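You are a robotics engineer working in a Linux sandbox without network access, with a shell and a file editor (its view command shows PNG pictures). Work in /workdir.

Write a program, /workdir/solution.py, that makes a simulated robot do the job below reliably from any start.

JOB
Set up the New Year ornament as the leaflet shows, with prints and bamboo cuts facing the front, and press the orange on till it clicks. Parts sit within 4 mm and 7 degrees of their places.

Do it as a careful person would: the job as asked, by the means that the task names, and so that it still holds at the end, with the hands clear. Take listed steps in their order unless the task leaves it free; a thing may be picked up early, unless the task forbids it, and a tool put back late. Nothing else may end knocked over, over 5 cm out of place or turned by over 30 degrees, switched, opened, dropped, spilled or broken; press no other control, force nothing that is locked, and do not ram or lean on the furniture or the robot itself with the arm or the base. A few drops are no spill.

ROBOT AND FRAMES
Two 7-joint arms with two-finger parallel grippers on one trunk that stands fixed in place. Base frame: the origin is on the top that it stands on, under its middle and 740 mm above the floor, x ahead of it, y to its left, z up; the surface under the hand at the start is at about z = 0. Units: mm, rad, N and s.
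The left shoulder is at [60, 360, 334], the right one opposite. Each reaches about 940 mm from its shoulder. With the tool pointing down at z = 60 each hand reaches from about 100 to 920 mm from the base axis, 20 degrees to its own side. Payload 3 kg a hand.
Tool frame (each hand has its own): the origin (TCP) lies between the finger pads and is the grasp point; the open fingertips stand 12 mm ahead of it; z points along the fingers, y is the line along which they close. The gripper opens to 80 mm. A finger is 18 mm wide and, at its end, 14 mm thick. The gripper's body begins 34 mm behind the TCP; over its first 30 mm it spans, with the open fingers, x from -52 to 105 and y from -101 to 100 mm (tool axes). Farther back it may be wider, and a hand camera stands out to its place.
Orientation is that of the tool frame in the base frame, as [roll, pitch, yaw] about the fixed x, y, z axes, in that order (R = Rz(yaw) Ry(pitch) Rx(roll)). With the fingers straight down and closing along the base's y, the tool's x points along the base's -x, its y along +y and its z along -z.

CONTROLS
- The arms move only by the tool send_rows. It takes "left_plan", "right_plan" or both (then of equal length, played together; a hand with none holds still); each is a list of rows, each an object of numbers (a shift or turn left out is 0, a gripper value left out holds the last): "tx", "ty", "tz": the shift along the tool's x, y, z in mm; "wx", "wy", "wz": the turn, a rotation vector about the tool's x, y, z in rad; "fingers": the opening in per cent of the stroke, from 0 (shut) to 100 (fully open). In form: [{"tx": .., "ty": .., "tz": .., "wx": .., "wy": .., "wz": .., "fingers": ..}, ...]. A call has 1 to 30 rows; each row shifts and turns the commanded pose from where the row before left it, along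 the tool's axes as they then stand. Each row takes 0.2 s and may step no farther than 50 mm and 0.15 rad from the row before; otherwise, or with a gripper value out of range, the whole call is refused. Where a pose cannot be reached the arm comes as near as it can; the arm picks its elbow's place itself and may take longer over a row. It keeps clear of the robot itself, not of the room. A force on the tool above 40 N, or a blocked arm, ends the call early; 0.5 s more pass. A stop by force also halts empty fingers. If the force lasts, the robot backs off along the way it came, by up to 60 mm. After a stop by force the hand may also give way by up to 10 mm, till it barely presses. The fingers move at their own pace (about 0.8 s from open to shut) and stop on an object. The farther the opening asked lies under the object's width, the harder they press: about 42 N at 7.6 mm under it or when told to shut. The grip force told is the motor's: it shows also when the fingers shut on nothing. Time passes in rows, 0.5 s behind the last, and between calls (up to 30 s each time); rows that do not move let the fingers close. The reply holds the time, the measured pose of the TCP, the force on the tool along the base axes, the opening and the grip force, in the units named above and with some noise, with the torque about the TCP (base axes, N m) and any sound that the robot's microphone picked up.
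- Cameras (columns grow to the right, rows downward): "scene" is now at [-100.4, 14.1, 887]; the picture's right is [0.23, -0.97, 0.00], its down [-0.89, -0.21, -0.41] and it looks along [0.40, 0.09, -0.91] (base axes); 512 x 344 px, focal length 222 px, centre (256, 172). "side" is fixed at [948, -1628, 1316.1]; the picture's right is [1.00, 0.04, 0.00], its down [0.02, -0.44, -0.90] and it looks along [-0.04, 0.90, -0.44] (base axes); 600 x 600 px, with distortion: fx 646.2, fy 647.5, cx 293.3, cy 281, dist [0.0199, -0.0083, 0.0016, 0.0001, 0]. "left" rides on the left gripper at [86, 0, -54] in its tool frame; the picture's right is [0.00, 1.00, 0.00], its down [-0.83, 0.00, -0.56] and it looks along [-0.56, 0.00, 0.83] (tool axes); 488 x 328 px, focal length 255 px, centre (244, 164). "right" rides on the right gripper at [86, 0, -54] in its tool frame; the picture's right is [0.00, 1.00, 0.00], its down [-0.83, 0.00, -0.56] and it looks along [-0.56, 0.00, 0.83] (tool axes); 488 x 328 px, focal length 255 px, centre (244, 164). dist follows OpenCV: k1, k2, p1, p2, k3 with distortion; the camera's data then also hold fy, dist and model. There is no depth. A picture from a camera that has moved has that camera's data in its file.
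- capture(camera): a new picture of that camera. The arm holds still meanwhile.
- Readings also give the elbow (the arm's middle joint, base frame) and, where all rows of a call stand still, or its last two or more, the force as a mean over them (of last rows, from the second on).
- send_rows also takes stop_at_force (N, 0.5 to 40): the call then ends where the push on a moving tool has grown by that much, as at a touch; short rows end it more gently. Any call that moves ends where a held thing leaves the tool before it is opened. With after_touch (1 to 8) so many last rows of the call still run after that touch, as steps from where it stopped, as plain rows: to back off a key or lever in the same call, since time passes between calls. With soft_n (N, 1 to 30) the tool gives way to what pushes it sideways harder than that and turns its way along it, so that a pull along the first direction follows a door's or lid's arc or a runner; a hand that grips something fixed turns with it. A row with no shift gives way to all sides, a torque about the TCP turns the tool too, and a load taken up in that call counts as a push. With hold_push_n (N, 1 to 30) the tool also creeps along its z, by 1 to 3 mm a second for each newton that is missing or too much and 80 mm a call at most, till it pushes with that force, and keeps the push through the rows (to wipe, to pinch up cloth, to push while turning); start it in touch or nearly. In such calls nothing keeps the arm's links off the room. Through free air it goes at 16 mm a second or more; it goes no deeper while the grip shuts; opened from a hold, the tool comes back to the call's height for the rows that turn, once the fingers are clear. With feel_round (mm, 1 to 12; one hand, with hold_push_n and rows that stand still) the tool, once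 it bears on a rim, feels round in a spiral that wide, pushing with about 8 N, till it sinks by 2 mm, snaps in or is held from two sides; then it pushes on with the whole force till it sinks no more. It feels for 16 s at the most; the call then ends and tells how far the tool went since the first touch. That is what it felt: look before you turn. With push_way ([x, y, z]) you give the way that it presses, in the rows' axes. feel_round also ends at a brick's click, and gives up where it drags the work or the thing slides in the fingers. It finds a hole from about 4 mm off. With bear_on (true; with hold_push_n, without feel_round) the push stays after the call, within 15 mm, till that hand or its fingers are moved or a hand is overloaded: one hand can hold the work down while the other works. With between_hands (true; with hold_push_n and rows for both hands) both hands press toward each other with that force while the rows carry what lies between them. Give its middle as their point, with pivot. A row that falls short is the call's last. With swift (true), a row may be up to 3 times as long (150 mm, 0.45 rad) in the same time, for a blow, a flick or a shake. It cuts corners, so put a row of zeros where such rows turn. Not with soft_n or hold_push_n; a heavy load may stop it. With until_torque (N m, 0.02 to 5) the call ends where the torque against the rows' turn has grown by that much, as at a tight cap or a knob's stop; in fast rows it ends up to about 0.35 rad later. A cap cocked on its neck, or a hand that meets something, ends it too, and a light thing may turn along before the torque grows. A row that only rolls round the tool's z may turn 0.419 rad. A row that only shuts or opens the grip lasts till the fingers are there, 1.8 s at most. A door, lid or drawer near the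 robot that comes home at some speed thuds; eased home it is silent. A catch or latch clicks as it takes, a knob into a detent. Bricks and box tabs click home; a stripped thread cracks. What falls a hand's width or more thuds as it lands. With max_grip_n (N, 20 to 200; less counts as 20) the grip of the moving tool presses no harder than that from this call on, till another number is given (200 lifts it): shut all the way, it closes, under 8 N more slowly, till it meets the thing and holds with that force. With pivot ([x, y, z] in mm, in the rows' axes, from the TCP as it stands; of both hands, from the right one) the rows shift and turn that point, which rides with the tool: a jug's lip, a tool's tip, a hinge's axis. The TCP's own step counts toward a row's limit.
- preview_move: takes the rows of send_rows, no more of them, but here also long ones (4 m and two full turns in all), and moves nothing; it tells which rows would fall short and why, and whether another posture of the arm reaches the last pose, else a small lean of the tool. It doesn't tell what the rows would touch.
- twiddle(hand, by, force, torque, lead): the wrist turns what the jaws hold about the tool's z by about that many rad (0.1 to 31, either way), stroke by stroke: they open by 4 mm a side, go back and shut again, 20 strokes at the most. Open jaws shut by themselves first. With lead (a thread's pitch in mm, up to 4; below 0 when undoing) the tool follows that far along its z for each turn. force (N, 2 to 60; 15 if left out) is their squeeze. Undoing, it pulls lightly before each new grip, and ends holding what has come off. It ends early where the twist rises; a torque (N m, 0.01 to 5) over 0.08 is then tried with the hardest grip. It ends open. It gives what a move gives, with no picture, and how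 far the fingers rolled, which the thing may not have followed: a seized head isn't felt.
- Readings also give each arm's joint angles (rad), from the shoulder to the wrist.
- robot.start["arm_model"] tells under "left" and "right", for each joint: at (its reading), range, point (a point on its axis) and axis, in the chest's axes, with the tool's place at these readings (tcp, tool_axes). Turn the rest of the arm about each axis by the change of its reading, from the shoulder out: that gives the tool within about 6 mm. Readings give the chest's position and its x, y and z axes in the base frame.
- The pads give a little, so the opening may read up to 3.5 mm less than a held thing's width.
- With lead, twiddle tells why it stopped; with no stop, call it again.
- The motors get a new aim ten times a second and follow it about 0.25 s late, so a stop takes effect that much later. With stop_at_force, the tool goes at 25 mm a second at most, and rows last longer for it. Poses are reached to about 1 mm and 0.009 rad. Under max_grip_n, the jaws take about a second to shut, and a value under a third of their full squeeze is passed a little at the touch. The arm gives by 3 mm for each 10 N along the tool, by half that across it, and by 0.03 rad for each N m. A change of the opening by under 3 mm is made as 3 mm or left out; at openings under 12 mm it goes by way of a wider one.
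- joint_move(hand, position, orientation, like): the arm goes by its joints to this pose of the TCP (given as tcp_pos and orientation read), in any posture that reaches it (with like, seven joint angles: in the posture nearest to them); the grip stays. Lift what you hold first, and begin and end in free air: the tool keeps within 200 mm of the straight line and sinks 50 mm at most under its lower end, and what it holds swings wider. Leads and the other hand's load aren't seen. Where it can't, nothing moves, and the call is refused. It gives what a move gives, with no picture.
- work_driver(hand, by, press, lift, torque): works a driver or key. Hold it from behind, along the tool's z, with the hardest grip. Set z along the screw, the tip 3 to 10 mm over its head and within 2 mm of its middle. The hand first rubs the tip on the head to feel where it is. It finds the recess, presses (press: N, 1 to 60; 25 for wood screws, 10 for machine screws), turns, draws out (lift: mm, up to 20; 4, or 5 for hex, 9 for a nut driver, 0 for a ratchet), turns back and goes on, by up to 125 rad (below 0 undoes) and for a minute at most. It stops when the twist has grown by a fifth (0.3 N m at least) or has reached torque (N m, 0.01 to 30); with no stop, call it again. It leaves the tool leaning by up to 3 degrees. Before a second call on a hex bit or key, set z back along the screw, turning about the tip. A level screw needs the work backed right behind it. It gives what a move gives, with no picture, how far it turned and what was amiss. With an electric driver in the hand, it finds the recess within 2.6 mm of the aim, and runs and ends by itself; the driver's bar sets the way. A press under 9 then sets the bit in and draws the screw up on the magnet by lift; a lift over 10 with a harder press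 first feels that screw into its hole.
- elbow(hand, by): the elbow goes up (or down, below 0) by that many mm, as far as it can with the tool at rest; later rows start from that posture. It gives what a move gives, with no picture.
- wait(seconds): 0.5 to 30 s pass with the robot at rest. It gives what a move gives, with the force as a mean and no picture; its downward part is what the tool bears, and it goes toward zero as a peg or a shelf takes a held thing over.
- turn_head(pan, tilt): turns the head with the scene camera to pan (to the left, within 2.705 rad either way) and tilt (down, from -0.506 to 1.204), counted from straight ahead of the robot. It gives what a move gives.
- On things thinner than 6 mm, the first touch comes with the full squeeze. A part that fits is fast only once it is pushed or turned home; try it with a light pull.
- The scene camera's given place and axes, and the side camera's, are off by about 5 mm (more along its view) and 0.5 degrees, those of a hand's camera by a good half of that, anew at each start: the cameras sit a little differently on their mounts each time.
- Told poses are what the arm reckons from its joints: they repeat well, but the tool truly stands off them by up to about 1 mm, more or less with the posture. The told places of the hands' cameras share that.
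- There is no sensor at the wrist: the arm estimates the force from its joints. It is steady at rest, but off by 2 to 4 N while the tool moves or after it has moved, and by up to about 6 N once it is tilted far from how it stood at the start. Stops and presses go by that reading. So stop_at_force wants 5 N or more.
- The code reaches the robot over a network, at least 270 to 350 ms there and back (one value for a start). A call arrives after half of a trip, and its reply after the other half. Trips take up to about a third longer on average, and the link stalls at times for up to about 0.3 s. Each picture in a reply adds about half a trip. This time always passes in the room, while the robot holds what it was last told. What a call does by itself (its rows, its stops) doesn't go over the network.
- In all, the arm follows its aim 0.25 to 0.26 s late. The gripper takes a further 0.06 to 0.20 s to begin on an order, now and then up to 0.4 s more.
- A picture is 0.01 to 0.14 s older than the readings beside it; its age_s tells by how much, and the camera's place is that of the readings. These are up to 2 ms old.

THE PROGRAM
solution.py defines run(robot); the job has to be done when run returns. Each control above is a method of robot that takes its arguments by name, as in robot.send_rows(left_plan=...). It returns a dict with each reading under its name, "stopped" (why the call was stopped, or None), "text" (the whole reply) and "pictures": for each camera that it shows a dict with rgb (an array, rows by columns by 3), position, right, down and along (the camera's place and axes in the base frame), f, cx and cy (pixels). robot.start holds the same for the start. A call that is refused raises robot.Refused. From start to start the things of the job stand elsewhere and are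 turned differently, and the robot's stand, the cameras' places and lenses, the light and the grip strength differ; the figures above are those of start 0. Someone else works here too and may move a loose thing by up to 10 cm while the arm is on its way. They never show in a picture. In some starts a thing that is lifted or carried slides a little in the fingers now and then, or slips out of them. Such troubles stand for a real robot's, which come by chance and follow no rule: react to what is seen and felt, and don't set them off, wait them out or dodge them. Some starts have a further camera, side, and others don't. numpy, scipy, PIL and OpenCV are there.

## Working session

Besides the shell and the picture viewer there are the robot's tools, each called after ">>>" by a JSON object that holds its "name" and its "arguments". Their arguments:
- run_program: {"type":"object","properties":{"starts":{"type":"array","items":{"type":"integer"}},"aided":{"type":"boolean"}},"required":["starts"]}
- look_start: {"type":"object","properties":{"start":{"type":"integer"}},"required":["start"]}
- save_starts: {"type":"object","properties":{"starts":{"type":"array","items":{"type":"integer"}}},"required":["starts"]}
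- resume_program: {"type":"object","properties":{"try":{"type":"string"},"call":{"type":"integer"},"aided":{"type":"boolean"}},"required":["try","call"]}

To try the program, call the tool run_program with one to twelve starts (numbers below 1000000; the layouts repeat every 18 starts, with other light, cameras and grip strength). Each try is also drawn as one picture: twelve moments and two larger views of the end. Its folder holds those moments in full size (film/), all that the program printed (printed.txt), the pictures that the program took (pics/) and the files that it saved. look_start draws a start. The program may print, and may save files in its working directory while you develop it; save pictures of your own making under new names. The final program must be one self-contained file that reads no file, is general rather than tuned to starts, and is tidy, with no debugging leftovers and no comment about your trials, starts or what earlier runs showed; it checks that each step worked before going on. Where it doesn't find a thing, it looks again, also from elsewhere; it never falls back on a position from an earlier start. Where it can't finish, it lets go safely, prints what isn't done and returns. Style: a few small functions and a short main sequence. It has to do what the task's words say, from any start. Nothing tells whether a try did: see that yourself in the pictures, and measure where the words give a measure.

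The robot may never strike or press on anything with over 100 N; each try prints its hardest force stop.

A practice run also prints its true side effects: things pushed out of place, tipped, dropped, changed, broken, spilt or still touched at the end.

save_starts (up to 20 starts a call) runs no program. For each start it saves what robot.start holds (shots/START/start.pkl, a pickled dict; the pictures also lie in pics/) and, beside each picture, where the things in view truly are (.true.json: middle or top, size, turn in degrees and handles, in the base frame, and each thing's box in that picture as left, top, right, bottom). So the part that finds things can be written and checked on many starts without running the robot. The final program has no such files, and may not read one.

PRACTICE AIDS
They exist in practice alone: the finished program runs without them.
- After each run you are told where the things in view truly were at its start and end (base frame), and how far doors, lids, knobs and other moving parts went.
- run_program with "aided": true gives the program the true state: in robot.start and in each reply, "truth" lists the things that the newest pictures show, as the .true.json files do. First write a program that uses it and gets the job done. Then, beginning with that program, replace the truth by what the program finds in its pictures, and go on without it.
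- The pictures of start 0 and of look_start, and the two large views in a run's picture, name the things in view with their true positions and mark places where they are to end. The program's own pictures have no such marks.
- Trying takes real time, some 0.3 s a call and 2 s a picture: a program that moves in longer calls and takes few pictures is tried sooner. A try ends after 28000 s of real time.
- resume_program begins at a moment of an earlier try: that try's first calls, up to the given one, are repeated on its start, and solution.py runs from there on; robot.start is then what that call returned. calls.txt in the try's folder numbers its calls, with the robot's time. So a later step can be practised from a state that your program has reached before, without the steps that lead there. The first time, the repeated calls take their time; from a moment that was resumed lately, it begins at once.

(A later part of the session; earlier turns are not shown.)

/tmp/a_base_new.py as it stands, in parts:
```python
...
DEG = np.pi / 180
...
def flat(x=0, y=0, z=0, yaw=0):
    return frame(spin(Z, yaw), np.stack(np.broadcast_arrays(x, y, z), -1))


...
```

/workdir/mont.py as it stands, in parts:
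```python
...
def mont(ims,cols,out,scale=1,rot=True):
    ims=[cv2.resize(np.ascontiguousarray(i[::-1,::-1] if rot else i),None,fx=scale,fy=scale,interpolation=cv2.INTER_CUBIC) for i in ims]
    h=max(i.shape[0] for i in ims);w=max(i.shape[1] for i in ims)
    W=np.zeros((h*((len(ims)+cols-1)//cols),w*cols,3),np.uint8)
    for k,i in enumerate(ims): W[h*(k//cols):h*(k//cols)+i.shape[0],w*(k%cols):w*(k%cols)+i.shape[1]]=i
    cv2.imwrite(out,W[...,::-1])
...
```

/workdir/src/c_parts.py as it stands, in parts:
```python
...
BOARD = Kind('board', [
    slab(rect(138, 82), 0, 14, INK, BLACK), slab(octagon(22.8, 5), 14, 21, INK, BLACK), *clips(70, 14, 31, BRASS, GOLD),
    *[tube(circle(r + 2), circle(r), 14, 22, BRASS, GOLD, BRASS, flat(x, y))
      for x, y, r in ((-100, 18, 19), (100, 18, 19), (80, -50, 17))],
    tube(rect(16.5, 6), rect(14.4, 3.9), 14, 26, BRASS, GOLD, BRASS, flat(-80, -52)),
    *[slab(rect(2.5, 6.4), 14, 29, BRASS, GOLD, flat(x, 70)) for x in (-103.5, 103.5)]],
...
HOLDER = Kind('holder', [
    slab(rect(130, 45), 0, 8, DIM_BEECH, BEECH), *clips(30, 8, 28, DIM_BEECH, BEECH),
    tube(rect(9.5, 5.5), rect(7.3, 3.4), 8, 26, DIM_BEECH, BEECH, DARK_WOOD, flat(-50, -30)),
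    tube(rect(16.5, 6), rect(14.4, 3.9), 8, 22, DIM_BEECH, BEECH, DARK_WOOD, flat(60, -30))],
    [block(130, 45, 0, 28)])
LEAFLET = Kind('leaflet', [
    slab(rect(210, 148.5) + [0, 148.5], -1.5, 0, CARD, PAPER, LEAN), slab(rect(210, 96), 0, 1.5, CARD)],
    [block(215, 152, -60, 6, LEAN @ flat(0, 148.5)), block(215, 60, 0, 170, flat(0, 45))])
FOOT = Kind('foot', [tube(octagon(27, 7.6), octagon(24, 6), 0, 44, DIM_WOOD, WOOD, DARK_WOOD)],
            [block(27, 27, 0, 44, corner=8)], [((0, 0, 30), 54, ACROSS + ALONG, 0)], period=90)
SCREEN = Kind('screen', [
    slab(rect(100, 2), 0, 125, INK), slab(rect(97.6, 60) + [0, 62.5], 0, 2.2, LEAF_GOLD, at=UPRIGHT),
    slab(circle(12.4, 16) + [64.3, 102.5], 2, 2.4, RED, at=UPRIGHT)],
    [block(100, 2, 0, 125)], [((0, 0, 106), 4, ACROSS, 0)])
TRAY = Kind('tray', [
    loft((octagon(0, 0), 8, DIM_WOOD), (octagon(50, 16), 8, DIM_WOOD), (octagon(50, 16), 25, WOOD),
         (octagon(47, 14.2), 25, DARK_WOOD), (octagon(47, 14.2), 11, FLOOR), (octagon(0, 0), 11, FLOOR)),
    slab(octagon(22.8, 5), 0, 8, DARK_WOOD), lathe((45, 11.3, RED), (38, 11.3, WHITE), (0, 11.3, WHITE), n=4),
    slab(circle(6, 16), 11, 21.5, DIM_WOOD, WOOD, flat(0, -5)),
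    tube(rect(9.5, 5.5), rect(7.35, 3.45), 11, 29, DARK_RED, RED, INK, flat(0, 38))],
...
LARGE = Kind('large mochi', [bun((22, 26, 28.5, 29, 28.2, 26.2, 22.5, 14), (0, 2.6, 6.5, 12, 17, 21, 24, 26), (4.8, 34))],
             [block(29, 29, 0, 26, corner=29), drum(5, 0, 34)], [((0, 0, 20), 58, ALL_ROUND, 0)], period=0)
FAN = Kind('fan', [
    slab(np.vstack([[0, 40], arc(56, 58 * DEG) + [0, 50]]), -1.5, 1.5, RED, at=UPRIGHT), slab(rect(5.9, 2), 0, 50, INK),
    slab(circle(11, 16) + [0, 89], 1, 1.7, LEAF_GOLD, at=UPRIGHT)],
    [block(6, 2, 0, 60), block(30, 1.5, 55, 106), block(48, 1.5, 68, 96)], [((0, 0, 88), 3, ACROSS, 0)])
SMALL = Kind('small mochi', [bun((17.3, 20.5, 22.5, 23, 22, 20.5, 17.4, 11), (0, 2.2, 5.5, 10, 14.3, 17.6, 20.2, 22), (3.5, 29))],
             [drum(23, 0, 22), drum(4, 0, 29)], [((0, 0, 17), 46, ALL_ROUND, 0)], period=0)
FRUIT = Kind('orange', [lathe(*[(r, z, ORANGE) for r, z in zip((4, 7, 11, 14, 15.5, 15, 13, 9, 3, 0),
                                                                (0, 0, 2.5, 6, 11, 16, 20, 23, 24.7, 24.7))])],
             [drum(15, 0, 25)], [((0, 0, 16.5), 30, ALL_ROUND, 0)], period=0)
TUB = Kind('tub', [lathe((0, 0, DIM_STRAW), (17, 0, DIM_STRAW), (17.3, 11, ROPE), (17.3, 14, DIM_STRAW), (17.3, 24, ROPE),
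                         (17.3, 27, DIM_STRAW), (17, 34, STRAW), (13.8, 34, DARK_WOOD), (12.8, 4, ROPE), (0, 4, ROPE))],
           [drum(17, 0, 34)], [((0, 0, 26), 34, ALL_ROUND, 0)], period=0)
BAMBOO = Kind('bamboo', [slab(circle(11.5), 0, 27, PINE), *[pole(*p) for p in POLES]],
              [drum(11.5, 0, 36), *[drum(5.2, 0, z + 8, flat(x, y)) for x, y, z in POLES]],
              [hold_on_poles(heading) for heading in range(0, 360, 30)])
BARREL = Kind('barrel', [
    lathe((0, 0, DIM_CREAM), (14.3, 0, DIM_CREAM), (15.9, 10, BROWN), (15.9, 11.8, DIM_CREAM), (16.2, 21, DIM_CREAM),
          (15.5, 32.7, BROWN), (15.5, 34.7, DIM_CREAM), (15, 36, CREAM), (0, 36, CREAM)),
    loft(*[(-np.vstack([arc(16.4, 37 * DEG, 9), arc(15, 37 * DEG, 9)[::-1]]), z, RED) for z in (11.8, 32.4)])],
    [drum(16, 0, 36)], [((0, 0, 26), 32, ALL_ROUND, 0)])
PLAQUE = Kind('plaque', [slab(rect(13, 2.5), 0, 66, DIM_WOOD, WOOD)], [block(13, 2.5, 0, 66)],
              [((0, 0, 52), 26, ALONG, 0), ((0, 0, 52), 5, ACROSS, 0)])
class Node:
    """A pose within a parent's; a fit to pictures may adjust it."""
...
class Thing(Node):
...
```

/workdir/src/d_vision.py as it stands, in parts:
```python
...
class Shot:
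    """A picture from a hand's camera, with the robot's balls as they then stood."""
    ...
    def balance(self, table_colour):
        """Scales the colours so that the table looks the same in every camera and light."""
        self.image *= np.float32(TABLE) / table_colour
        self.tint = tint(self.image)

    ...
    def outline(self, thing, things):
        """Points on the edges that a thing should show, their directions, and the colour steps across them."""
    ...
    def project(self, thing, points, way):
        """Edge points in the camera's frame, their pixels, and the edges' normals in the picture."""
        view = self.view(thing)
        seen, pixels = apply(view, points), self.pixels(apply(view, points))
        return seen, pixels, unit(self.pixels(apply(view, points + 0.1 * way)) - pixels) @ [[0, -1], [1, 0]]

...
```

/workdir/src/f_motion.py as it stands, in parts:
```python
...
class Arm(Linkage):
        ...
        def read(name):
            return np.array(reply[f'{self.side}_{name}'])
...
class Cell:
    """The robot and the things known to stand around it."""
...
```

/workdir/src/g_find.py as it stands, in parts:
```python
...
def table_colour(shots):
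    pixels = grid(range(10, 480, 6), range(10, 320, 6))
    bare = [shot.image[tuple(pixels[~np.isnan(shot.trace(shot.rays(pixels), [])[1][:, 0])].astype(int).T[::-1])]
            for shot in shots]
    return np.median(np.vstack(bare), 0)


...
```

```bash
cd /workdir && cat src/e_arm.py && cat src/f_motion.py && cat src/g_find.py && cat dev_survey.py
```

```text
# ---------------------------------------------------------------- the arms' geometry

def balls(radius, centres):
    return np.c_[centres, np.broadcast_to(radius, len(centres))]


def carried(T, spheres):
    """The balls (x, y, z, radius) as carried by each pose."""
    centres = apply(T, spheres[:, :3])
    return np.concatenate([centres, np.broadcast_to(spheres[:, 3:], centres.shape[:-1] + (1,))], -1)


def gap(some, others):
    """Least distance between two sets of balls."""
    between = norm(some[..., :, None, :3] - others[..., None, :, :3])
    return (between - some[..., :, None, 3] - others[..., None, :, 3]).min((-1, -2))


ROUGH_HAND = np.vstack([balls(42, grid([0], [-75, -38, 0, 38, 75], [-68])),
                        balls(24, grid([0], [-45, -15, 15, 45], [-12])),
                        balls(28, [[90, 0, -65], [50, 0, -80], [-38, 0, -62]]),
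                        balls(50, [[0, 0, -130], [0, 45, -130]])])
HAND_BODY = np.vstack([balls(12, grid([-12, 12], np.linspace(-95, 95, 15), [-42])),
                       balls(27, grid([0], np.linspace(-84, 82, 10), [-62])),
                       balls(33, grid([0], np.linspace(-78, 76, 7), [-88])),
                       balls(13, grid([-43], [-9, 9], [-53, -71])),
                       balls(14, grid([82, 99], [-6, 6], [-57, -73])),
                       balls(12, [[40, 0, -87], [55, 0, -81], [70, 0, -76]]),
                       balls(48, [[0, 0, -130], [0, 0, -165]]), balls(34, [[0, 62, -132]])])
FINGER = np.vstack([balls(4.5, grid([-4.7, 0, 4.7], np.linspace(inner, outer, 2 + (outer > 14)), [z]))
                    for z, inner, outer in ((7.7, 4.5, 9.5), (2, 4.5, 10.5), (-4, 5.5, 13), (-10, 9, 16),
                                            (-16, 11, 19), (-23, 10, 22), (-30, 7, 22))])


def hand_balls(opening):
    finger = FINGER + [0, opening / 2, 0, 0]
    return np.vstack([HAND_BODY, finger, finger * [1, -1, 1, 1]])


def swing(axis, u, v):
    """The angle about the axis that takes u towards v."""
    return np.arctan2(dot(np.cross(u, v), axis), dot(u, v) - dot(u, axis) * dot(v, axis))


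def swing_twice(a, b, u, v, branch):
    """The angles about two square axes that take u to v, turning about b first."""
    middle = (dot(v, a)[..., None] * a + dot(u, b)[..., None] * b
              + (branch * np.sqrt(dot(u, u) - dot(v, a) ** 2 - dot(u, b) ** 2))[..., None] * np.cross(a, b))
    return swing(a, middle, v), swing(b, u, middle)


class Linkage:
    """The joints of one arm, with balls for its links."""

    def __init__(self, start, side):
        model = start['arm_model'][side]
        chest = frame(np.transpose(start['chest axes']), start['chest position'])
        self.at, (self.low, self.high) = np.array(model['at']), np.transpose(model['range'])
        self.points, self.axes = apply(chest, np.array(model['point'])), unit(model['axis'] @ chest[:3, :3].T)
        self.tool_at = chest @ frame(Rotation.from_matrix(np.transpose(model['tool_axes'])).as_matrix(), model['tcp'])
        (shoulder, _, upper, elbow, wrist, _, flange), a = self.points, self.axes
        back, up = a[4] * np.sign(a[4] @ (elbow - wrist)), -self.tool_at[:3, 2]
        inward = -a[5] * np.sign(shoulder[1])
        self.link_balls = [
            (0, balls(66, [shoulder + 60 * a[1], shoulder - 60 * a[1]])),
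            (1, balls(62, np.linspace(shoulder, upper, 5)[1:4])),
            (2, balls(66, [elbow + 50 * a[3], elbow - 50 * a[3]])),
            (4, balls(60, [wrist + 340 * back, wrist + 280 * back, wrist + 220 * back])),
            (4, balls([42, 42, 55], [wrist + k * back + j * inward for k, j in ((150, 60), (80, 85), (0, 70))])),
            (5, balls(54, [wrist, flange + 75 * up, flange + 140 * up]))]

    def turn(self, joint, by):
        axes = spin(self.axes[joint], by)
        return frame(axes, self.points[joint] - axes @ self.points[joint])

    def forward(self, q):
        """The tool's pose and the links' balls for joint angles."""
        links = list(itertools.accumulate((self.turn(j, q[..., j] - self.at[j]) for j in range(7)), np.matmul))
        return links[6] @ self.tool_at, np.concatenate([carried(links[j], b) for j, b in self.link_balls], -2)

    @np.errstate(invalid='ignore')
    def postures(self, tools):
        """A fan of joint angles for each tool pose; NaN where one is out of range."""
        (shoulder, _, _, elbow, wrist, _, _), a = self.points, self.axes
        d7 = np.linspace(self.low[6] + 0.1, self.high[6] - 0.1, 48)[:, None, None] - self.at[6]
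        G = (tools @ inv(self.tool_at))[..., None, None, None, :, :] @ self.turn(6, -d7)
        u, v, span = wrist - elbow, shoulder - elbow, apply(inv(G), shoulder) - wrist
        d4 = swing(a[3], u, v) - np.arccos((u @ u + v @ v - dot(span, span)) / (2 * norm(u) * norm(v)))
        both = np.array([1, -1])
        d5, d6 = swing_twice(a[4], a[5], span, apply(self.turn(3, -d4), shoulder) - wrist, both[:, None])
        R = G[..., :3, :3] @ spin(a[5], -d6) @ spin(a[4], -d5) @ spin(a[3], -d4)
        d1, d2 = swing_twice(a[0], a[1], a[2], R @ a[2], both)
        d3 = swing(a[2], a[3], spin(a[1], -d2) @ spin(a[0], -d1) @ R @ a[3])
        q = np.stack(np.broadcast_arrays(d1, d2, d3, d4, d5, d6, d7), -1) + self.at
        q = ((q - self.low) % (2 * np.pi) + self.low).reshape(tools.shape[:-2] + (-1, 7))
        q[~((q > self.low + 0.05) & (q < self.high - 0.05)).all(-1)] = np.nan
        return q

    def strain(self, q):
        """How awkward a posture is."""
        room = np.minimum(q - self.low, self.high - q)
        return np.exp(-room / 0.2).sum(-1) * 2 + q ** 2 @ [0.03, 0, 0.12, 0, 0.06, 0, 0]
# ---------------------------------------------------------------- moving

FREE_AIR = 90  # the arms travel above this, over any loose part wherever it may be
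MARGIN = 18
PARKED = np.array([-1.0, -0.4, 0, 1.9, 0, 1.5, -0.8])
JOINT_WEIGHTS = np.array([1, 1, 0.8, 1, 0.6, 0.6, 0.3])
MAST = [drum(75, 0, 135), drum(35, 0, 680, pose((-20, 0, 100), (0, -0.19, 0))), drum(90, 760, 960, flat(-120))]
FINGERS = np.arange(len(HAND_BODY), len(HAND_BODY) + 2 * len(FINGER))


class Arm(Linkage):
    """An arm's readings, its camera, and what it holds."""

    def __init__(self, start, side):
        super().__init__(start, side)
        self.side, self.slip, self.load = side, Node(), None
        self.note(start)
        picture = start['pictures'][side]
        axes = Rotation.from_matrix(np.transpose([picture[k] for k in ('right', 'down', 'along')])).as_matrix()
        self.mount = Node(inv(self.tool) @ frame(axes, picture['position']))
        self.aim, self.table_colour = self.tool, None
        base = flat(*self.points[0, :2])
        self.base = [drum(72, 0, 280, base), block(95, 95, 0, 60, base @ flat(-60), corner=40)]

    def note(self, reply):
        """Takes up the readings. `tool` is where the joints put the tool, `stance` where the pictures do."""
        def read(name):
            return np.array(reply[f'{self.side}_{name}'])
        self.tool = frame(Rotation.from_euler('xyz', read('orientation')).as_matrix(), read('tcp_pos'))
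        self.q, self.width, self.force = read('joint angles'), float(read('gripper_width')), read('wrist_force')
        self.stance = self.slip.parent = Node(self.tool)

    def reckoned(self, tool):
        """The reading at which the tool will truly have this pose, going by the last fit."""
        return self.tool @ inv(self.stance.T) @ tool

    def rough_hand(self):
        return np.vstack([ROUGH_HAND, carried(self.slip.T @ self.load.T, bulk(self.load))]) if self.load else ROUGH_HAND

    def rough_balls(self, q):
        tool, links = self.forward(q)
        return np.concatenate([links, carried(tool, self.rough_hand())], -2)


def bulk(thing):
    """A few balls that cover a thing."""
    return balls(8, np.unique((np.vstack([thing.shape.corners, thing.shape.dots[:40]]) / 12).round(), axis=0) * 12)


class Cell:
    """The robot and the things known to stand around it."""

    def __init__(self, robot):
        self.robot, self.things, self.floor = robot, [], 280
        self.arms = [Arm(robot.start, side) for side in ('left', 'right')]

    def other(self, arm):
        return self.arms[arm is self.arms[0]]

    def call(self, control, **arguments):
        try:
            reply = getattr(self.robot, control)(**arguments)
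        except self.robot.Refused as refusal:
            raise Trouble(f'{control} was refused: {refusal}') from None
        for arm in self.arms:
            arm.note(reply)
        return reply

    def blocks(self, without=()):
        left_out = [*without, *(arm.load for arm in self.arms)]
        standing = [b for thing in self.things if thing not in left_out for b in thing.blocks()]
        return MAST + self.arms[0].base + self.arms[1].base + standing

    def shoot(self, *arms):
        """Pictures from these hands, once they have come to rest."""
        self.call('wait', seconds=0.5)
        spheres = [part for a in self.arms for part in (a.forward(a.q)[1], carried(a.tool, hand_balls(a.width)))]
        spheres += [balls(80, np.linspace(a.points[0] * [1, 1, 0], a.points[0], 5)) for a in self.arms]
        spheres = np.vstack([*spheres, balls(60, [[0, 0, 20], [0, 0, 90]])])
        shots = [Shot(arm, self.robot.capture(camera=arm.side)['pictures'][arm.side], spheres) for arm in arms]
        for shot in shots:
            if shot.arm.table_colour is not None:
                shot.balance(shot.arm.table_colour)
        return shots

    def slide(self, arm, tool, step=40, **options):
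        """Moves the tool in a straight line. Gives the last reply."""
        start, way = arm.aim, twist(inv(arm.aim) @ tool)
        count = int(max(norm(way[:3]) / step, norm(way[3:]) / 0.1)) + 1
        rows = []
        for k in range(1, count + 1):
            row = twist(inv(arm.aim) @ start @ pose(*way.reshape(2, 3) * k / count))
            row = np.r_[row[:3].round(1), row[3:].round(3)]
            arm.aim = arm.aim @ pose(row[:3], row[3:])
            rows.append(dict(zip(('tx', 'ty', 'tz', 'wx', 'wy', 'wz'), row.tolist())))
        for k in range(0, count, 30):
            reply = self.call('send_rows', **{f'{arm.side}_plan': rows[k:k + 30]}, **options)
            if reply['stopped']:
                break
        if reply['stopped'] or (apart(arm.aim, arm.tool) > (2.5, 0.03)).any():
            arm.aim = arm.tool
        return reply

    def reach(self, arm, tool, step=40, **options):
        """Slides to a pose that nothing should keep the hand from."""
        for _ in range(2):
            reply = self.slide(arm, tool, step, **options)
            if reply['stopped']:
                raise Trouble(f'the {arm.side} hand was stopped: {reply["stopped"]}')
            if (apart(tool, arm.tool) < (2.5, 0.03)).all():
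                return
        raise Trouble(f'the {arm.side} hand fell short')

    def grip(self, arm, opening, **options):
        self.call('send_rows', **{f'{arm.side}_plan': [{'fingers': min(opening / 0.8, 100)}]}, **options)

    def room(self, arm, q, others=None):
        """How much more than the margins each posture keeps from everything; below 0 it is too near."""
        spheres, other = arm.rough_balls(q), self.other(arm)
        others = other.rough_balls(other.q) if others is None else others
        return np.minimum.reduce([clearance(spheres[..., 5:, :], self.blocks(), self.floor) - MARGIN,
                                  gap(spheres, others) - 25, own_room(spheres)])

    def route(self, arm, goal):
        """Postures from here to the goal, with a clear straight way between each two."""
        for spread, count in ((0, 0), (0.25, 60), (0.5, 150), (0.9, 300)):
            extra = arm.q + DICE.uniform(-0.1, 1.1, (count, 1)) * (goal - arm.q) + DICE.normal(0, spread, (count, 7))
            nodes = np.vstack([arm.q, goal, np.clip(extra, arm.low + 0.15, arm.high - 0.15)])
            room = self.room(arm, nodes)
            keep = (room > 8) | (np.arange(len(nodes)) < 2)
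            nodes, room = nodes[keep], np.minimum(room[keep], 0) - 3
            lengths, clear = norm((nodes[:, None] - nodes) * JOINT_WEIGHTS) + 0.3, set()
            for _ in range(80):
                before = dijkstra(lengths, indices=1, return_predecessors=True)[1]
                if before[0] < 0:
                    break
                way = [0]
                while way[-1] != 1:
                    way.append(before[way[-1]])
                for a, b in set(zip(way, way[1:])) - clear:
                    along = np.linspace(nodes[a], nodes[b], int(lengths[a, b] / 0.035))
                    if self.room(arm, along).min() < min(room[a], room[b]):
                        lengths[a, b] = lengths[b, a] = 0
                        break
                    clear.add((a, b))
                else:
                    return nodes[way]
        raise Trouble(f'the {arm.side} arm has no clear way')

    def travel(self, arm, goal):
        """Takes the arm through free air to these joint angles, in short moves."""
        if abs(goal - arm.q).max() < 0.02:
            return
        way = self.route(arm, goal)
        for a, b in zip(way, way[1:]):
            for q in np.linspace(a, b, int(abs((b - a) * JOINT_WEIGHTS).max() / 0.7) + 2)[1:]:
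                tool = arm.forward(q)[0]
                reply = self.call('joint_move', hand=arm.side, position=tool[:3, 3].tolist(), like=q.tolist(),
                                  orientation=Rotation.from_matrix(tool[:3, :3]).as_euler('xyz').tolist())
                arm.aim = arm.tool if reply['stopped'] else tool
                if reply['stopped']:
                    raise Trouble(f'the {arm.side} arm was stopped: {reply["stopped"]}')

    def rise(self, arm):
        """Lifts the hand straight up into free air."""
        height = headroom(self, arm.aim[None], arm.rough_hand())[0]
        if height > 0:
            self.reach(arm, flat(z=min(height, 250)) @ arm.aim)

    def park(self, arm):
        if abs(arm.q - PARKED).max() > 0.3:
            self.travel(arm, PARKED)

    def aim_camera(self, arms, spot, distances, tilts, dislike=None, subjects=(), others=None):
        """Takes one of the hands to where its camera has a free view of the spot. Gives that arm."""
        heading, tilt, distance = grid(np.arange(0, 360, 30) * DEG, np.multiply(tilts, DEG), distances).T
        looking_down = frame([Y, X, -Z], np.outer(distance, Z))
        cameras = flat(*spot, heading) @ frame(spin(Y, -tilt), np.zeros(3)) @ looking_down
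        towards = unit(cameras[:, :3, 3] - spot)
        sight = np.stack([balls(8, spot + towards * s) for s in np.linspace(30, min(distances) - 40, 16)], 1)
        hidden = clearance(sight, self.blocks(subjects), -np.inf) < 0
        if others is not None:
            hidden |= gap(sight, others[others[:, 3] > 8]) < -8
        wish, options = 4 * hidden + distance / 200 + (dislike(towards) if dislike else 0), []
        for arm in arms:
            Q = arm.postures(cameras @ inv(arm.mount.T))
            cost = np.nan_to_num(arm.strain(Q) / 2 + norm((Q - arm.q) * JOINT_WEIGHTS) / 6, nan=np.inf) + wish[:, None]
            best = np.argsort(cost, 1)[:, :12:4]
            Q, cost = np.take_along_axis(Q, best[..., None], 1), np.take_along_axis(cost, best, 1)
            Q, cost = Q[cost < np.inf], cost[cost < np.inf]
            if len(Q):
                options += [(c, arm, q) for c, q, room in zip(cost, Q, self.room(arm, Q, others)) if room > 3]
        for _, arm, q in sorted(options, key=lambda option: option[0])[:12:3]:
            try:
                self.travel(arm, q)
                return arm
            except Trouble as trouble:
                print(f'Trying another view: {trouble}')
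        return None


def own_room(spheres):
    """How far an arm's wrist, hand and load keep from its own links."""
    return np.minimum(gap(spheres[..., :5, :], spheres[..., 12:, :]), gap(spheres[..., 5:10, :], spheres[..., 16:, :])) - 8


def headroom(cell, tools, hand):
    """How far each tool has to go up till the hand (balls) is in free air."""
    spheres = carried(tools, hand)
    least = np.maximum(cell.floor + MARGIN + 4 - (spheres[..., 2] - spheres[..., 3]).min(-1), 0)
    height, blocks = np.full(len(tools), np.inf), cell.blocks()
    for more in range(0, 220, 20):
        low = np.flatnonzero(height == np.inf)
        free = low[clearance(spheres[low] + np.outer(least[low] + more, [0, 0, 1, 0])[:, None], blocks) > MARGIN + 3]
        height[free] = least[free] + more
    return height
# ---------------------------------------------------------------- finding the things

def table_colour(shots):
    pixels = grid(range(10, 480, 6), range(10, 320, 6))
    bare = [shot.image[tuple(pixels[~np.isnan(shot.trace(shot.rays(pixels), [])[1][:, 0])].astype(int).T[::-1])]
            for shot in shots]
    return np.median(np.vstack(bare), 0)


def overview(cell):
    """Pictures of the whole table from high up."""
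    shots = []
    for arm in cell.arms:
        cell.grip(arm, 80)
        cell.reach(arm, flat(z=max(0, 380 - arm.aim[2, 3])) @ arm.aim)
    for arm in cell.arms:
        cell.park(arm)
    for arm in cell.arms:
        side, own = np.sign(arm.points[0, 1]), []
        for x, y in ((330, 520), (560, 280), (480, -60), (180, 100)):
            if cell.aim_camera([arm], np.array([x, side * y, 0]), (470, 520), (0, 15, 30), lambda way: 8 * (1 - way[:, 2])):
                own += cell.shoot(arm)
        cell.park(arm)
        arm.table_colour = table_colour(own)
        for shot in own:
            shot.balance(arm.table_colour)
        shots += own
    return shots
import pickle,time
def run(robot):
    cell=Cell(robot); raw=[]; truth=[]
    init=Shot.__init__
    def keep(self,arm,picture,b):
        init(self,arm,picture,b); raw.append(dict(side=arm.side,pic=dict(picture),tool=arm.tool,balls=b))
    Shot.__init__=keep
    cap=robot.capture
    t=time.time(); shots=overview(cell); print('overview',time.time()-t,[a.table_colour for a in cell.arms])
    def tr(rep):
        for t in rep.get('truth') or []:
            if not any(u['name']==t['name'] and norm(np.subtract(u['centre'],t['centre']))<20 for u in truth): truth.append(t)
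    tr(robot.start)
    for arm in cell.arms:
        cell.aim_camera([arm],np.array([380,np.sign(arm.points[0,1])*250,0]),(560,),(0,)); cell.shoot(arm); tr(cell.call('wait',seconds=.5)); cell.park(arm)
    t=[t for t in truth if t['name']=='lacquer board'][0]; n=len(raw)
    for name,kind in(('leaflet',LEAFLET),('gold screen',SCREEN)):
        u=[u for u in truth if u['name']==name][0]; cell.things.append(Thing(kind,flat(*u['centre'][:2],u['foot_top_z'][0],u['yaw']*DEG)))
    cell.floor=FREE_AIR
    for arm in cell.arms:
        ways=[]
        for tilts in((0,),(40,),(40,),(50,)):
            if cell.aim_camera([arm],np.array([*t['centre'][:2],14]),(240,280),tilts,lambda w:sum(3*np.maximum(w[:,:2]@unit(u[:2]),0) for u in ways[1:])):
                s=cell.shoot(arm)[0]; ways.append(s.camera()[:3,3]-t['centre']); tr(cell.call('wait',seconds=.5))
        cell.park(arm)
    pickle.dump(dict(start={k:v for k,v in robot.start.items()},raw=raw,truth=truth,n=n),open('survey.pkl','wb'))
    print(len(raw),len(truth),cell.call('wait',seconds=.5)['clock'])
```

```bash
cd /workdir; cat mont.py; ls runs; ls start0/pics
```

```text
import pickle,sys,numpy as np,cv2
def mont(ims,cols,out,scale=1,rot=True):
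    ims=[cv2.resize(np.ascontiguousarray(i[::-1,::-1] if rot else i),None,fx=scale,fy=scale,interpolation=cv2.INTER_CUBIC) for i in ims]
    h=max(i.shape[0] for i in ims);w=max(i.shape[1] for i in ims)
    W=np.zeros((h*((len(ims)+cols-1)//cols),w*cols,3),np.uint8)
    for k,i in enumerate(ims): W[h*(k//cols):h*(k//cols)+i.shape[0],w*(k%cols):w*(k%cols)+i.shape[1]]=i
    cv2.imwrite(out,W[...,::-1])
if __name__=='__main__':
    D=pickle.load(open(sys.argv[1],'rb'))['shots']
    idx=eval(sys.argv[2]); mont([D[i]['rgb'] for i in idx],int(sys.argv[3]),'pics/a.png',float(sys.argv[4]) if len(sys.argv)>4 else 1)
002_start5
003_start6
004_start6
005_start12
006_start4
007_start9
008_start14
011_start4
012_start4
013_start0
014_start0
000_left.json
000_left.png
000_right.json
000_right.png
000_scene.json
000_scene.png
000_side.json
000_side.png
```

View /workdir/start0/pics/000_scene.png

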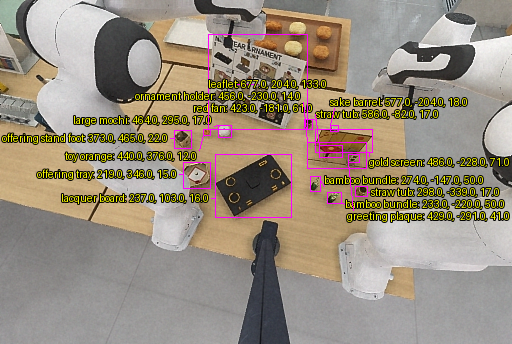

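>>> {"name": "run_program", "arguments": {"starts": [1,2,3,5,14,35,53,54], "aided": true}}

```text
start 1: the program ran to its end; ended at 173 s after 93 calls; force stops 0; side effects: none; picture: runs/015_start1/film.png
truly, at the start (base frame, mm): lacquer board middle [345.0, 164.0, 16.0], turned -99.0 degrees; offering stand foot middle [505.0, 140.0, 22.0], turned -22.0 degrees; offering tray middle [225.0, 422.0, 15.0], turned 59.0 degrees; large mochi middle [559.0, 248.0, 17.0], turned 92.0 degrees; small mochi middle [474.0, 515.0, 15.0], turned 101.0 degrees; straw tub middle [166.0, 18.0, 17.0], turned -146.0 degrees; bamboo bundle middle [294.0, -84.0, 50.0], turned -80.0 degrees; straw tub middle [187.0, -103.0, 17.0], turned -59.0 degrees; bamboo bundle middle [368.0, -160.0, 50.0], turned -124.0 degrees; sake barrel middle [251.0, -38.0, 18.0], turned 94.0 degrees; gold screen middle [559.0, -174.0, 71.0], turned -75.0 degrees; red fan middle [488.0, -142.0, 61.0], turned -75.0 degrees; greeting plaque middle [517.0, -248.0, 41.0], turned -75.0 degrees; toy orange middle [412.0, 354.0, 12.0], turned -52.0 degrees; leaflet middle [718.0, 320.0, 133.0], turned -89.0 degrees; ornament holder middle [530.0, -182.0, 14.0], turned -75.0 degrees
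truly, at the end (base frame, mm): lacquer board middle [345.0, 164.0, 16.0], turned -99.0 degrees; offering stand foot middle [505.0, 140.0, 22.0], turned -22.0 degrees; offering tray middle [225.0, 422.0, 15.0], turned 59.0 degrees; large mochi middle [559.0, 248.0, 17.0], turned 92.0 degrees; small mochi middle [474.0, 515.0, 15.0], turned 101.0 degrees; straw tub middle [166.0, 18.0, 17.0], turned -146.0 degrees; bamboo bundle middle [294.0, -84.0, 50.0], turned -80.0 degrees; straw tub middle [187.0, -103.0, 17.0], turned -59.0 degrees; bamboo bundle middle [368.0, -160.0, 50.0], turned -124.0 degrees; sake barrel middle [251.0, -38.0, 18.0], turned 94.0 degrees; gold screen middle [559.0, -174.0, 71.0], turned -75.0 degrees; red fan middle [488.0, -142.0, 61.0], turned -75.0 degrees; greeting plaque middle [517.0, -248.0, 41.0], turned -75.0 degrees; toy orange middle [412.0, 354.0, 12.0], turned -52.0 degrees
overview 42.6467399597168 [array([167.82283, 147.84615, 111.42758], dtype=float32), array([185.83325, 159.16896, 122.68059], dtype=float32)]
18 16 172.8

start 2: the program ran to its end; ended at 176 s after 95 calls; force stops 0; side effects: none; picture: runs/015_start2/film.png
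truly, at the start (base frame, mm): lacquer board middle [421.0, -51.0, 16.0], turned -84.0 degrees; offering stand foot middle [236.0, -64.0, 22.0], turned -5.0 degrees; offering tray middle [116.0, 150.0, 15.0], turned -7.0 degrees; large mochi middle [452.0, 185.0, 17.0], turned -74.0 degrees; small mochi middle [381.0, 338.0, 15.0], turned -171.0 degrees; straw tub middle [136.0, -43.0, 17.0], turned -42.0 degrees; bamboo bundle middle [252.0, -367.0, 50.0], turned -58.0 degrees; straw tub middle [346.0, -317.0, 17.0], turned -119.0 degrees; bamboo bundle middle [350.0, -401.0, 50.0], turned -155.0 degrees; sake barrel middle [215.0, -213.0, 18.0], turned 167.0 degrees; gold screen middle [506.0, -455.0, 71.0], turned -76.0 degrees; red fan middle [436.0, -421.0, 61.0], turned -76.0 degrees; greeting plaque middle [462.0, -528.0, 41.0], turned -76.0 degrees; leaflet middle [675.0, -51.0, 133.0], turned -103.0 degrees; ornament holder middle [477.0, -462.0, 14.0], turned -76.0 degrees
truly, at the end (base frame, mm): lacquer board middle [421.0, -51.0, 16.0], turned -84.0 degrees; offering stand foot middle [236.0, -64.0, 22.0], turned -5.0 degrees; offering tray middle [116.0, 150.0, 15.0], turned -7.0 degrees; large mochi middle [452.0, 185.0, 17.0], turned -74.0 degrees; small mochi middle [381.0, 338.0, 15.0], turned -171.0 degrees; straw tub middle [136.0, -43.0, 17.0], turned -42.0 degrees; bamboo bundle middle [252.0, -367.0, 50.0], turned -58.0 degrees; straw tub middle [346.0, -317.0, 17.0], turned -119.0 degrees; bamboo bundle middle [350.0, -401.0, 50.0], turned -155.0 degrees; sake barrel middle [215.0, -213.0, 18.0], turned 167.0 degrees; gold screen middle [506.0, -455.0, 71.0], turned -76.0 degrees; red fan middle [436.0, -421.0, 61.0], turned -76.0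 degrees; greeting plaque middle [462.0, -528.0, 41.0], turned -76.0 degrees
overview 43.90353536605835 [array([174.95609, 152.59514, 115.45345], dtype=float32), array([187.40457 , 147.2457  , 101.152596], dtype=float32)]
18 16 176.1

start 3: the program ran to its end; ended at 168 s after 94 calls; force stops 0; side effects: none; picture: runs/015_start3/film.png
truly, at the start (base frame, mm): lacquer board middle [419.0, 36.0, 16.0], turned 2.0 degrees; offering stand foot middle [341.0, 309.0, 22.0], turned 145.0 degrees; offering tray middle [328.0, 468.0, 15.0], turned -136.0 degrees; large mochi middle [307.0, 188.0, 17.0], turned 45.0 degrees; small mochi middle [110.0, 137.0, 15.0], turned 126.0 degrees; straw tub middle [237.0, -293.0, 17.0], turned 50.0 degrees; bamboo bundle middle [310.0, -104.0, 50.0], turned -63.0 degrees; straw tub middle [187.0, 113.0, 17.0], turned -147.0 degrees; bamboo bundle middle [282.0, -237.0, 50.0], turned -143.0 degrees; sake barrel middle [352.0, -226.0, 18.0], turned 109.0 degrees; gold screen middle [533.0, -197.0, 71.0], turned -73.0 degrees; red fan middle [461.0, -167.0, 61.0], turned -73.0 degrees; greeting plaque middle [493.0, -272.0, 41.0], turned -73.0 degrees; leaflet middle [701.0, 180.0, 133.0], turned -97.0 degrees; ornament holder middle [504.0, -206.0, 14.0], turned -73.0 degrees
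truly, at the end (base frame, mm): lacquer board middle [419.0, 36.0, 16.0], turned 2.0 degrees; offering stand foot middle [341.0, 309.0, 22.0], turned 145.0 degrees; offering tray middle [328.0, 468.0, 15.0], turned -136.0 degrees; large mochi middle [307.0, 188.0, 17.0], turned 45.0 degrees; small mochi middle [110.0, 137.0, 15.0], turned 126.0 degrees; straw tub middle [237.0, -293.0, 17.0], turned 50.0 degrees; bamboo bundle middle [310.0, -104.0, 50.0], turned -63.0 degrees; straw tub middle [187.0, 113.0, 17.0], turned -147.0 degrees; bamboo bundle middle [282.0, -237.0, 50.0], turned -143.0 degrees; sake barrel middle [352.0, -226.0, 18.0], turned 109.0 degrees; gold screen middle [533.0, -197.0, 71.0], turned -73.0 degrees; red fan middle [461.0, -167.0, 61.0], turned -73.0 degrees; greeting plaque middle [493.0, -272.0, 41.0], turned -73.0 degrees; toy orange middle [438.0, 493.0, 12.0], turned -165.0 degrees
overview 41.157042026519775 [array([183.88759, 160.72038, 126.42738], dtype=float32), array([199.40471, 178.13019, 137.97696], dtype=float32)]
18 16 167.4

start 5: the program ran to its end; ended at 159 s after 92 calls; force stops 0; side effects: none; picture: runs/015_start5/film.png
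truly, at the start (base frame, mm): lacquer board middle [324.0, -8.0, 16.0], turned -176.0 degrees; offering stand foot middle [169.0, 168.0, 22.0], turned 64.0 degrees; offering tray middle [470.0, 459.0, 15.0], turned -174.0 degrees; large mochi middle [260.0, 241.0, 17.0], turned -11.0 degrees; small mochi middle [329.0, 474.0, 15.0], turned 23.0 degrees; straw tub middle [255.0, -370.0, 17.0], turned 30.0 degrees; bamboo bundle middle [299.0, -151.0, 50.0], turned -63.0 degrees; straw tub middle [258.0, -210.0, 17.0], turned 136.0 degrees; bamboo bundle middle [312.0, -245.0, 50.0], turned -164.0 degrees; sake barrel middle [75.0, -72.0, 18.0], turned -105.0 degrees; gold screen middle [479.0, -311.0, 71.0], turned -101.0 degrees; red fan middle [429.0, -251.0, 61.0], turned -101.0 degrees; greeting plaque middle [409.0, -359.0, 41.0], turned -101.0 degrees; toy orange middle [360.0, 172.0, 12.0], turned -106.0 degrees; leaflet middle [627.0, 110.0, 133.0], turned -93.0 degrees; ornament holder middle [450.0, -306.0, 14.0], turned -101.0 degrees
truly, at the end (base frame, mm): lacquer board middle [324.0, -8.0, 16.0], turned -176.0 degrees; offering stand foot middle [169.0, 168.0, 22.0], turned 64.0 degrees; offering tray middle [470.0, 459.0, 15.0], turned -174.0 degrees; large mochi middle [260.0, 241.0, 17.0], turned -11.0 degrees; small mochi middle [329.0, 474.0, 15.0], turned 23.0 degrees; straw tub middle [255.0, -370.0, 17.0], turned 30.0 degrees; bamboo bundle middle [299.0, -151.0, 50.0], turned -63.0 degrees; straw tub middle [258.0, -210.0, 17.0], turned 136.0 degrees; bamboo bundle middle [312.0, -245.0, 50.0], turned -164.0 degrees; sake barrel middle [75.0, -72.0, 18.0], turned -105.0 degrees; gold screen middle [479.0, -311.0, 71.0], turned -101.0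 degrees; red fan middle [429.0, -251.0, 61.0], turned -101.0 degrees; greeting plaque middle [409.0, -359.0, 41.0], turned -101.0 degrees; toy orange middle [360.0, 172.0, 12.0], turned -106.0 degrees
overview 41.537052154541016 [array([195.1543 , 178.02391, 130.58397], dtype=float32), array([188.93228, 161.89273, 117.11244], dtype=float32)]
18 16 158.9

start 14: the program ran to its end; ended at 161 s after 93 calls; force stops 0; side effects: none; picture: runs/015_start14/film.png
truly, at the start (base frame, mm): lacquer board middle [357.0, -121.0, 16.0], turned 8.0 degrees; offering stand foot middle [200.0, 58.0, 22.0], turned 104.0 degrees; offering tray middle [418.0, 266.0, 15.0], turned -113.0 degrees; large mochi middle [511.0, 97.0, 17.0], turned -157.0 degrees; small mochi middle [249.0, 212.0, 15.0], turned 32.0 degrees; straw tub middle [203.0, -354.0, 17.0], turned 108.0 degrees; bamboo bundle middle [300.0, -344.0, 50.0], turned -29.0 degrees; straw tub middle [260.0, -544.0, 17.0], turned -3.0 degrees; bamboo bundle middle [275.0, -409.0, 50.0], turned -140.0 degrees; sake barrel middle [182.0, -544.0, 18.0], turned 143.0 degrees; gold screen middle [488.0, -381.0, 71.0], turned -98.0 degrees; red fan middle [436.0, -323.0, 61.0], turned -98.0 degrees; greeting plaque middle [420.0, -432.0, 41.0], turned -98.0 degrees; toy orange middle [307.0, 67.0, 12.0], turned -58.0 degrees; leaflet middle [702.0, 88.0, 133.0], turned -89.0 degrees; ornament holder middle [458.0, -377.0, 14.0], turned -98.0 degrees
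truly, at the end (base frame, mm): lacquer board middle [357.0, -121.0, 16.0], turned 8.0 degrees; offering stand foot middle [200.0, 58.0, 22.0], turned 104.0 degrees; offering tray middle [418.0, 266.0, 15.0], turned -113.0 degrees; large mochi middle [511.0, 97.0, 17.0], turned -157.0 degrees; small mochi middle [249.0, 212.0, 15.0], turned 32.0 degrees; straw tub middle [203.0, -354.0, 17.0], turned 108.0 degrees; bamboo bundle middle [300.0, -344.0, 50.0], turned -29.0 degrees; straw tub middle [260.0, -544.0, 17.0], turned -3.0 degrees; bamboo bundle middle [275.0, -409.0, 50.0], turned -140.0 degrees; sake barrel middle [182.0, -544.0, 18.0], turned 143.0 degrees; gold screen middle [488.0, -381.0, 71.0], turned -98.0 degrees; red fan middle [436.0, -323.0, 61.0], turned -98.0 degrees; greeting plaque middle [420.0, -432.0, 41.0], turned -98.0 degrees; toy orange middle [307.0, 67.0, 12.0], turned -58.0 degrees
overview 39.65719127655029 [array([254.21349, 254.09521, 246.84952], dtype=float32), array([189.49454, 166.9515 , 123.75292], dtype=float32)]
18 16 161.1

start 35: the program ran to its end; ended at 163 s after 92 calls; force stops 0; side effects: none; picture: runs/015_start35/film.png
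truly, at the start (base frame, mm): lacquer board middle [353.0, 12.0, 16.0], turned -94.0 degrees; offering stand foot middle [540.0, -51.0, 22.0], turned -125.0 degrees; offering tray middle [501.0, 324.0, 15.0], turned 105.0 degrees; large mochi middle [139.0, 168.0, 17.0], turned -64.0 degrees; small mochi middle [521.0, 53.0, 15.0], turned -51.0 degrees; straw tub middle [273.0, -323.0, 17.0], turned -2.0 degrees; bamboo bundle middle [244.0, -257.0, 50.0], turned -41.0 degrees; straw tub middle [231.0, -416.0, 17.0], turned 146.0 degrees; bamboo bundle middle [414.0, -345.0, 50.0], turned -103.0 degrees; sake barrel middle [151.0, 24.0, 18.0], turned 114.0 degrees; gold screen middle [565.0, -241.0, 71.0], turned -80.0 degrees; red fan middle [497.0, -202.0, 61.0], turned -80.0 degrees; greeting plaque middle [516.0, -310.0, 41.0], turned -80.0 degrees; toy orange middle [371.0, 318.0, 12.0], turned -45.0 degrees; leaflet middle [710.0, 145.0, 133.0], turned -93.0 degrees; ornament holder middle [535.0, -246.0, 14.0], turned -80.0 degrees
truly, at the end (base frame, mm): lacquer board middle [353.0, 12.0, 16.0], turned -94.0 degrees; offering stand foot middle [540.0, -51.0, 22.0], turned -125.0 degrees; offering tray middle [501.0, 324.0, 15.0], turned 105.0 degrees; large mochi middle [139.0, 168.0, 17.0], turned -64.0 degrees; small mochi middle [521.0, 53.0, 15.0], turned -51.0 degrees; straw tub middle [273.0, -323.0, 17.0], turned -2.0 degrees; bamboo bundle middle [244.0, -257.0, 50.0], turned -41.0 degrees; straw tub middle [231.0, -416.0, 17.0], turned 146.0 degrees; bamboo bundle middle [414.0, -345.0, 50.0], turned -103.0 degrees; sake barrel middle [151.0, 24.0, 18.0], turned 114.0 degrees; gold screen middle [565.0, -241.0, 71.0], turned -80.0 degrees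; red fan middle [497.0, -202.0, 61.0], turned -80.0 degrees; greeting plaque middle [516.0, -310.0, 41.0], turned -80.0 degrees; toy orange middle [371.0, 318.0, 12.0], turned -45.0 degrees
overview 41.11209058761597 [array([125.70228, 108.65377,  82.84398], dtype=float32), array([175.8557 , 157.20279, 123.21297], dtype=float32)]
18 16 162.4

start 53: the program ran to its end; ended at 162 s after 91 calls; force stops 0; side effects: none; picture: runs/015_start53/film.png
truly, at the start (base frame, mm): lacquer board middle [353.0, 12.0, 16.0], turned -94.0 degrees; offering stand foot middle [540.0, -51.0, 22.0], turned -125.0 degrees; offering tray middle [501.0, 324.0, 15.0], turned 105.0 degrees; large mochi middle [139.0, 168.0, 17.0], turned -64.0 degrees; small mochi middle [521.0, 53.0, 15.0], turned -51.0 degrees; straw tub middle [273.0, -323.0, 17.0], turned -2.0 degrees; bamboo bundle middle [244.0, -257.0, 50.0], turned -41.0 degrees; straw tub middle [231.0, -416.0, 17.0], turned 146.0 degrees; bamboo bundle middle [414.0, -345.0, 50.0], turned -103.0 degrees; gold screen middle [565.0, -241.0, 71.0], turned -80.0 degrees; red fan middle [497.0, -202.0, 61.0], turned -80.0 degrees; greeting plaque middle [516.0, -310.0, 41.0], turned -80.0 degrees; toy orange middle [371.0, 318.0, 12.0], turned -45.0 degrees; leaflet middle [710.0, 145.0, 133.0], turned -93.0 degrees; ornament holder middle [535.0, -246.0, 14.0], turned -80.0 degrees
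truly, at the end (base frame, mm): lacquer board middle [353.0, 12.0, 16.0], turned -94.0 degrees; offering stand foot middle [540.0, -51.0, 22.0], turned -125.0 degrees; offering tray middle [501.0, 324.0, 15.0], turned 105.0 degrees; large mochi middle [139.0, 168.0, 17.0], turned -64.0 degrees; small mochi middle [521.0, 53.0, 15.0], turned -51.0 degrees; straw tub middle [273.0, -323.0, 17.0], turned -2.0 degrees; bamboo bundle middle [244.0, -257.0, 50.0], turned -41.0 degrees; straw tub middle [231.0, -416.0, 17.0], turned 146.0 degrees; bamboo bundle middle [414.0, -345.0, 50.0], turned -103.0 degrees; sake barrel middle [151.0, 24.0, 18.0], turned 114.0 degrees; gold screen middle [565.0, -241.0, 71.0], turned -80.0 degrees; red fan middle [497.0, -202.0, 61.0], turned -80.0 degrees; greeting plaque middle [516.0, -310.0, 41.0], turned -80.0 degrees; toy orange middle [371.0, 318.0, 12.0], turned -45.0 degrees
overview 42.49300718307495 [array([252.59435, 216.94531, 155.53339], dtype=float32), array([198.35657, 166.7164 , 122.60877], dtype=float32)]
18 16 161.6

start 54: the program ran to its end; ended at 160 s after 95 calls; force stops 0; side effects: none; picture: runs/015_start54/film.png
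truly, at the start (base frame, mm): lacquer board middle [237.0, 103.0, 16.0], turned 134.0 degrees; offering stand foot middle [373.0, 465.0, 22.0], turned -117.0 degrees; offering tray middle [219.0, 346.0, 15.0], turned 119.0 degrees; large mochi middle [464.0, 295.0, 17.0], turned -24.0 degrees; small mochi middle [248.0, 544.0, 15.0], turned -31.0 degrees; straw tub middle [586.0, -82.0, 17.0], turned -31.0 degrees; bamboo bundle middle [274.0, -147.0, 50.0], turned -79.0 degrees; straw tub middle [298.0, -339.0, 17.0], turned -119.0 degrees; bamboo bundle middle [233.0, -220.0, 50.0], turned -162.0 degrees; sake barrel middle [577.0, -204.0, 18.0], turned 145.0 degrees; gold screen middle [486.0, -228.0, 71.0], turned -87.0 degrees; red fan middle [423.0, -181.0, 61.0], turned -87.0 degrees; greeting plaque middle [429.0, -291.0, 41.0], turned -87.0 degrees; toy orange middle [440.0, 376.0, 12.0], turned -154.0 degrees; leaflet middle [677.0, 204.0, 133.0], turned -102.0 degrees; ornament holder middle [456.0, -230.0, 14.0], turned -87.0 degrees
truly, at the end (base frame, mm): lacquer board middle [237.0, 103.0, 16.0], turned 134.0 degrees; offering stand foot middle [373.0, 465.0, 22.0], turned -117.0 degrees; offering tray middle [219.0, 346.0, 15.0], turned 119.0 degrees; large mochi middle [464.0, 295.0, 17.0], turned -24.0 degrees; small mochi middle [248.0, 544.0, 15.0], turned -31.0 degrees; straw tub middle [586.0, -82.0, 17.0], turned -31.0 degrees; bamboo bundle middle [274.0, -147.0, 50.0], turned -79.0 degrees; straw tub middle [298.0, -339.0, 17.0], turned -119.0 degrees; bamboo bundle middle [233.0, -220.0, 50.0], turned -162.0 degrees; sake barrel middle [577.0, -204.0, 18.0], turned 145.0 degrees; gold screen middle [486.0, -228.0, 71.0], turned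 -87.0 degrees; red fan middle [423.0, -181.0, 61.0], turned -87.0 degrees; greeting plaque middle [429.0, -291.0, 41.0], turned -87.0 degrees; toy orange middle [440.0, 376.0, 12.0], turned -154.0 degrees
overview 39.65596294403076 [array([244.14839, 206.48749, 148.9932 ], dtype=float32), array([204.11734, 171.77449, 126.09549], dtype=float32)]
18 16 160.2
```

```bash
cd /workdir && cat > lib.py <<'EOF'
"""offline helpers: rebuilds a Cell and Shots from a survey.pkl"""
import pickle,glob,time,sys,numpy as np,cv2
src=''.join(open(f).read()+'\n' for f in sorted(glob.glob('/workdir/src/*.py')))
open('/workdir/_joined.py','w').write(src)
from _joined import *
import _joined as S
from mont import mont
np.set_printoptions(precision=2,suppress=True,linewidth=170)
KINDS={'lacquer board':BOARD,'offering stand foot':FOOT,'offering tray':TRAY,'large mochi':LARGE,'small mochi':SMALL,'straw tub':TUB,'bamboo bundle':BAMBOO,'sake barrel':BARREL,'gold screen':SCREEN,'red fan':FAN,'greeting plaque':PLAQUE,'toy orange':FRUIT,'leaflet':LEAFLET,'ornament holder':HOLDER}
class Fake:
    def __init__(s,start): s.start=start
def true_things(truth):
    return [Thing(KINDS[t['name']],flat(*t['centre'][:2],t['foot_top_z'][0],t['yaw']*DEG)) for t in truth if t['name'] in KINDS]
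def load(path):
    D=pickle.load(open(path,'rb')); cell=Cell(Fake(D['start'])); shots=[]
    for r in D['raw']:
        arm=cell.arms[r['side']=='right']; arm.stance=Node(r['tool']); s=Shot(arm,r['pic'],r['balls']); s.raw=r['pic']['rgb']; shots.append(s)
    for arm in cell.arms:
        own=[s for s in shots if s.arm is arm]; arm.table_colour=table_colour([s for s in own if s in shots[:8]])
        for s in own: s.balance(arm.table_colour)
    return cell,shots,D
def draw(shot,things,allthings=None,k=2,img=None):
    im=cv2.resize(np.clip(shot.image if img is None else img,0,255).astype(np.uint8),None,fx=k,fy=k,interpolation=cv2.INTER_CUBIC)
    for t in things:
        p,w,st=shot.outline(t,allthings or things)
        if len(p):
            for u in (shot.project(t,p,w)[1]+.5)*k: im[int(u[1]),int(u[0])]=(0,255,255)
    return im
SURVEYS=sorted(glob.glob('/workdir/runs/*/survey.pkl'))
EOF
python - <<'EOF'
from lib import *
print(SURVEYS)
cell,shots,D=load('runs/015_start1/survey.pkl')
mont([s.raw for s in shots[:10]],3,'pics/a.png',1)
print(D['truth'][0], D['truth'][5])
cell,shots,D=load('runs/015_start14/survey.pkl')
mont([s.raw for s in shots[:4]+shots[10:15]],3,'pics/b.png',1)
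EOF
```

```text
['/workdir/runs/014_start0/survey.pkl', '/workdir/runs/015_start1/survey.pkl', '/workdir/runs/015_start14/survey.pkl', '/workdir/runs/015_start2/survey.pkl', '/workdir/runs/015_start3/survey.pkl', '/workdir/runs/015_start35/survey.pkl', '/workdir/runs/015_start5/survey.pkl', '/workdir/runs/015_start53/survey.pkl', '/workdir/runs/015_start54/survey.pkl']
{'name': 'lacquer board', 'centre': [345.0, 164.0, 16.0], 'size': [276.0, 164.0, 32.0], 'yaw': -99.0, 'tilt': 0, 'foot_top_z': [0.0, 32.0]} {'name': 'straw tub', 'centre': [166.0, 18.0, 17.0], 'size': [34.0, 34.0, 34.0], 'yaw': -146.0, 'tilt': 0, 'foot_top_z': [0.0, 34.0]}
```

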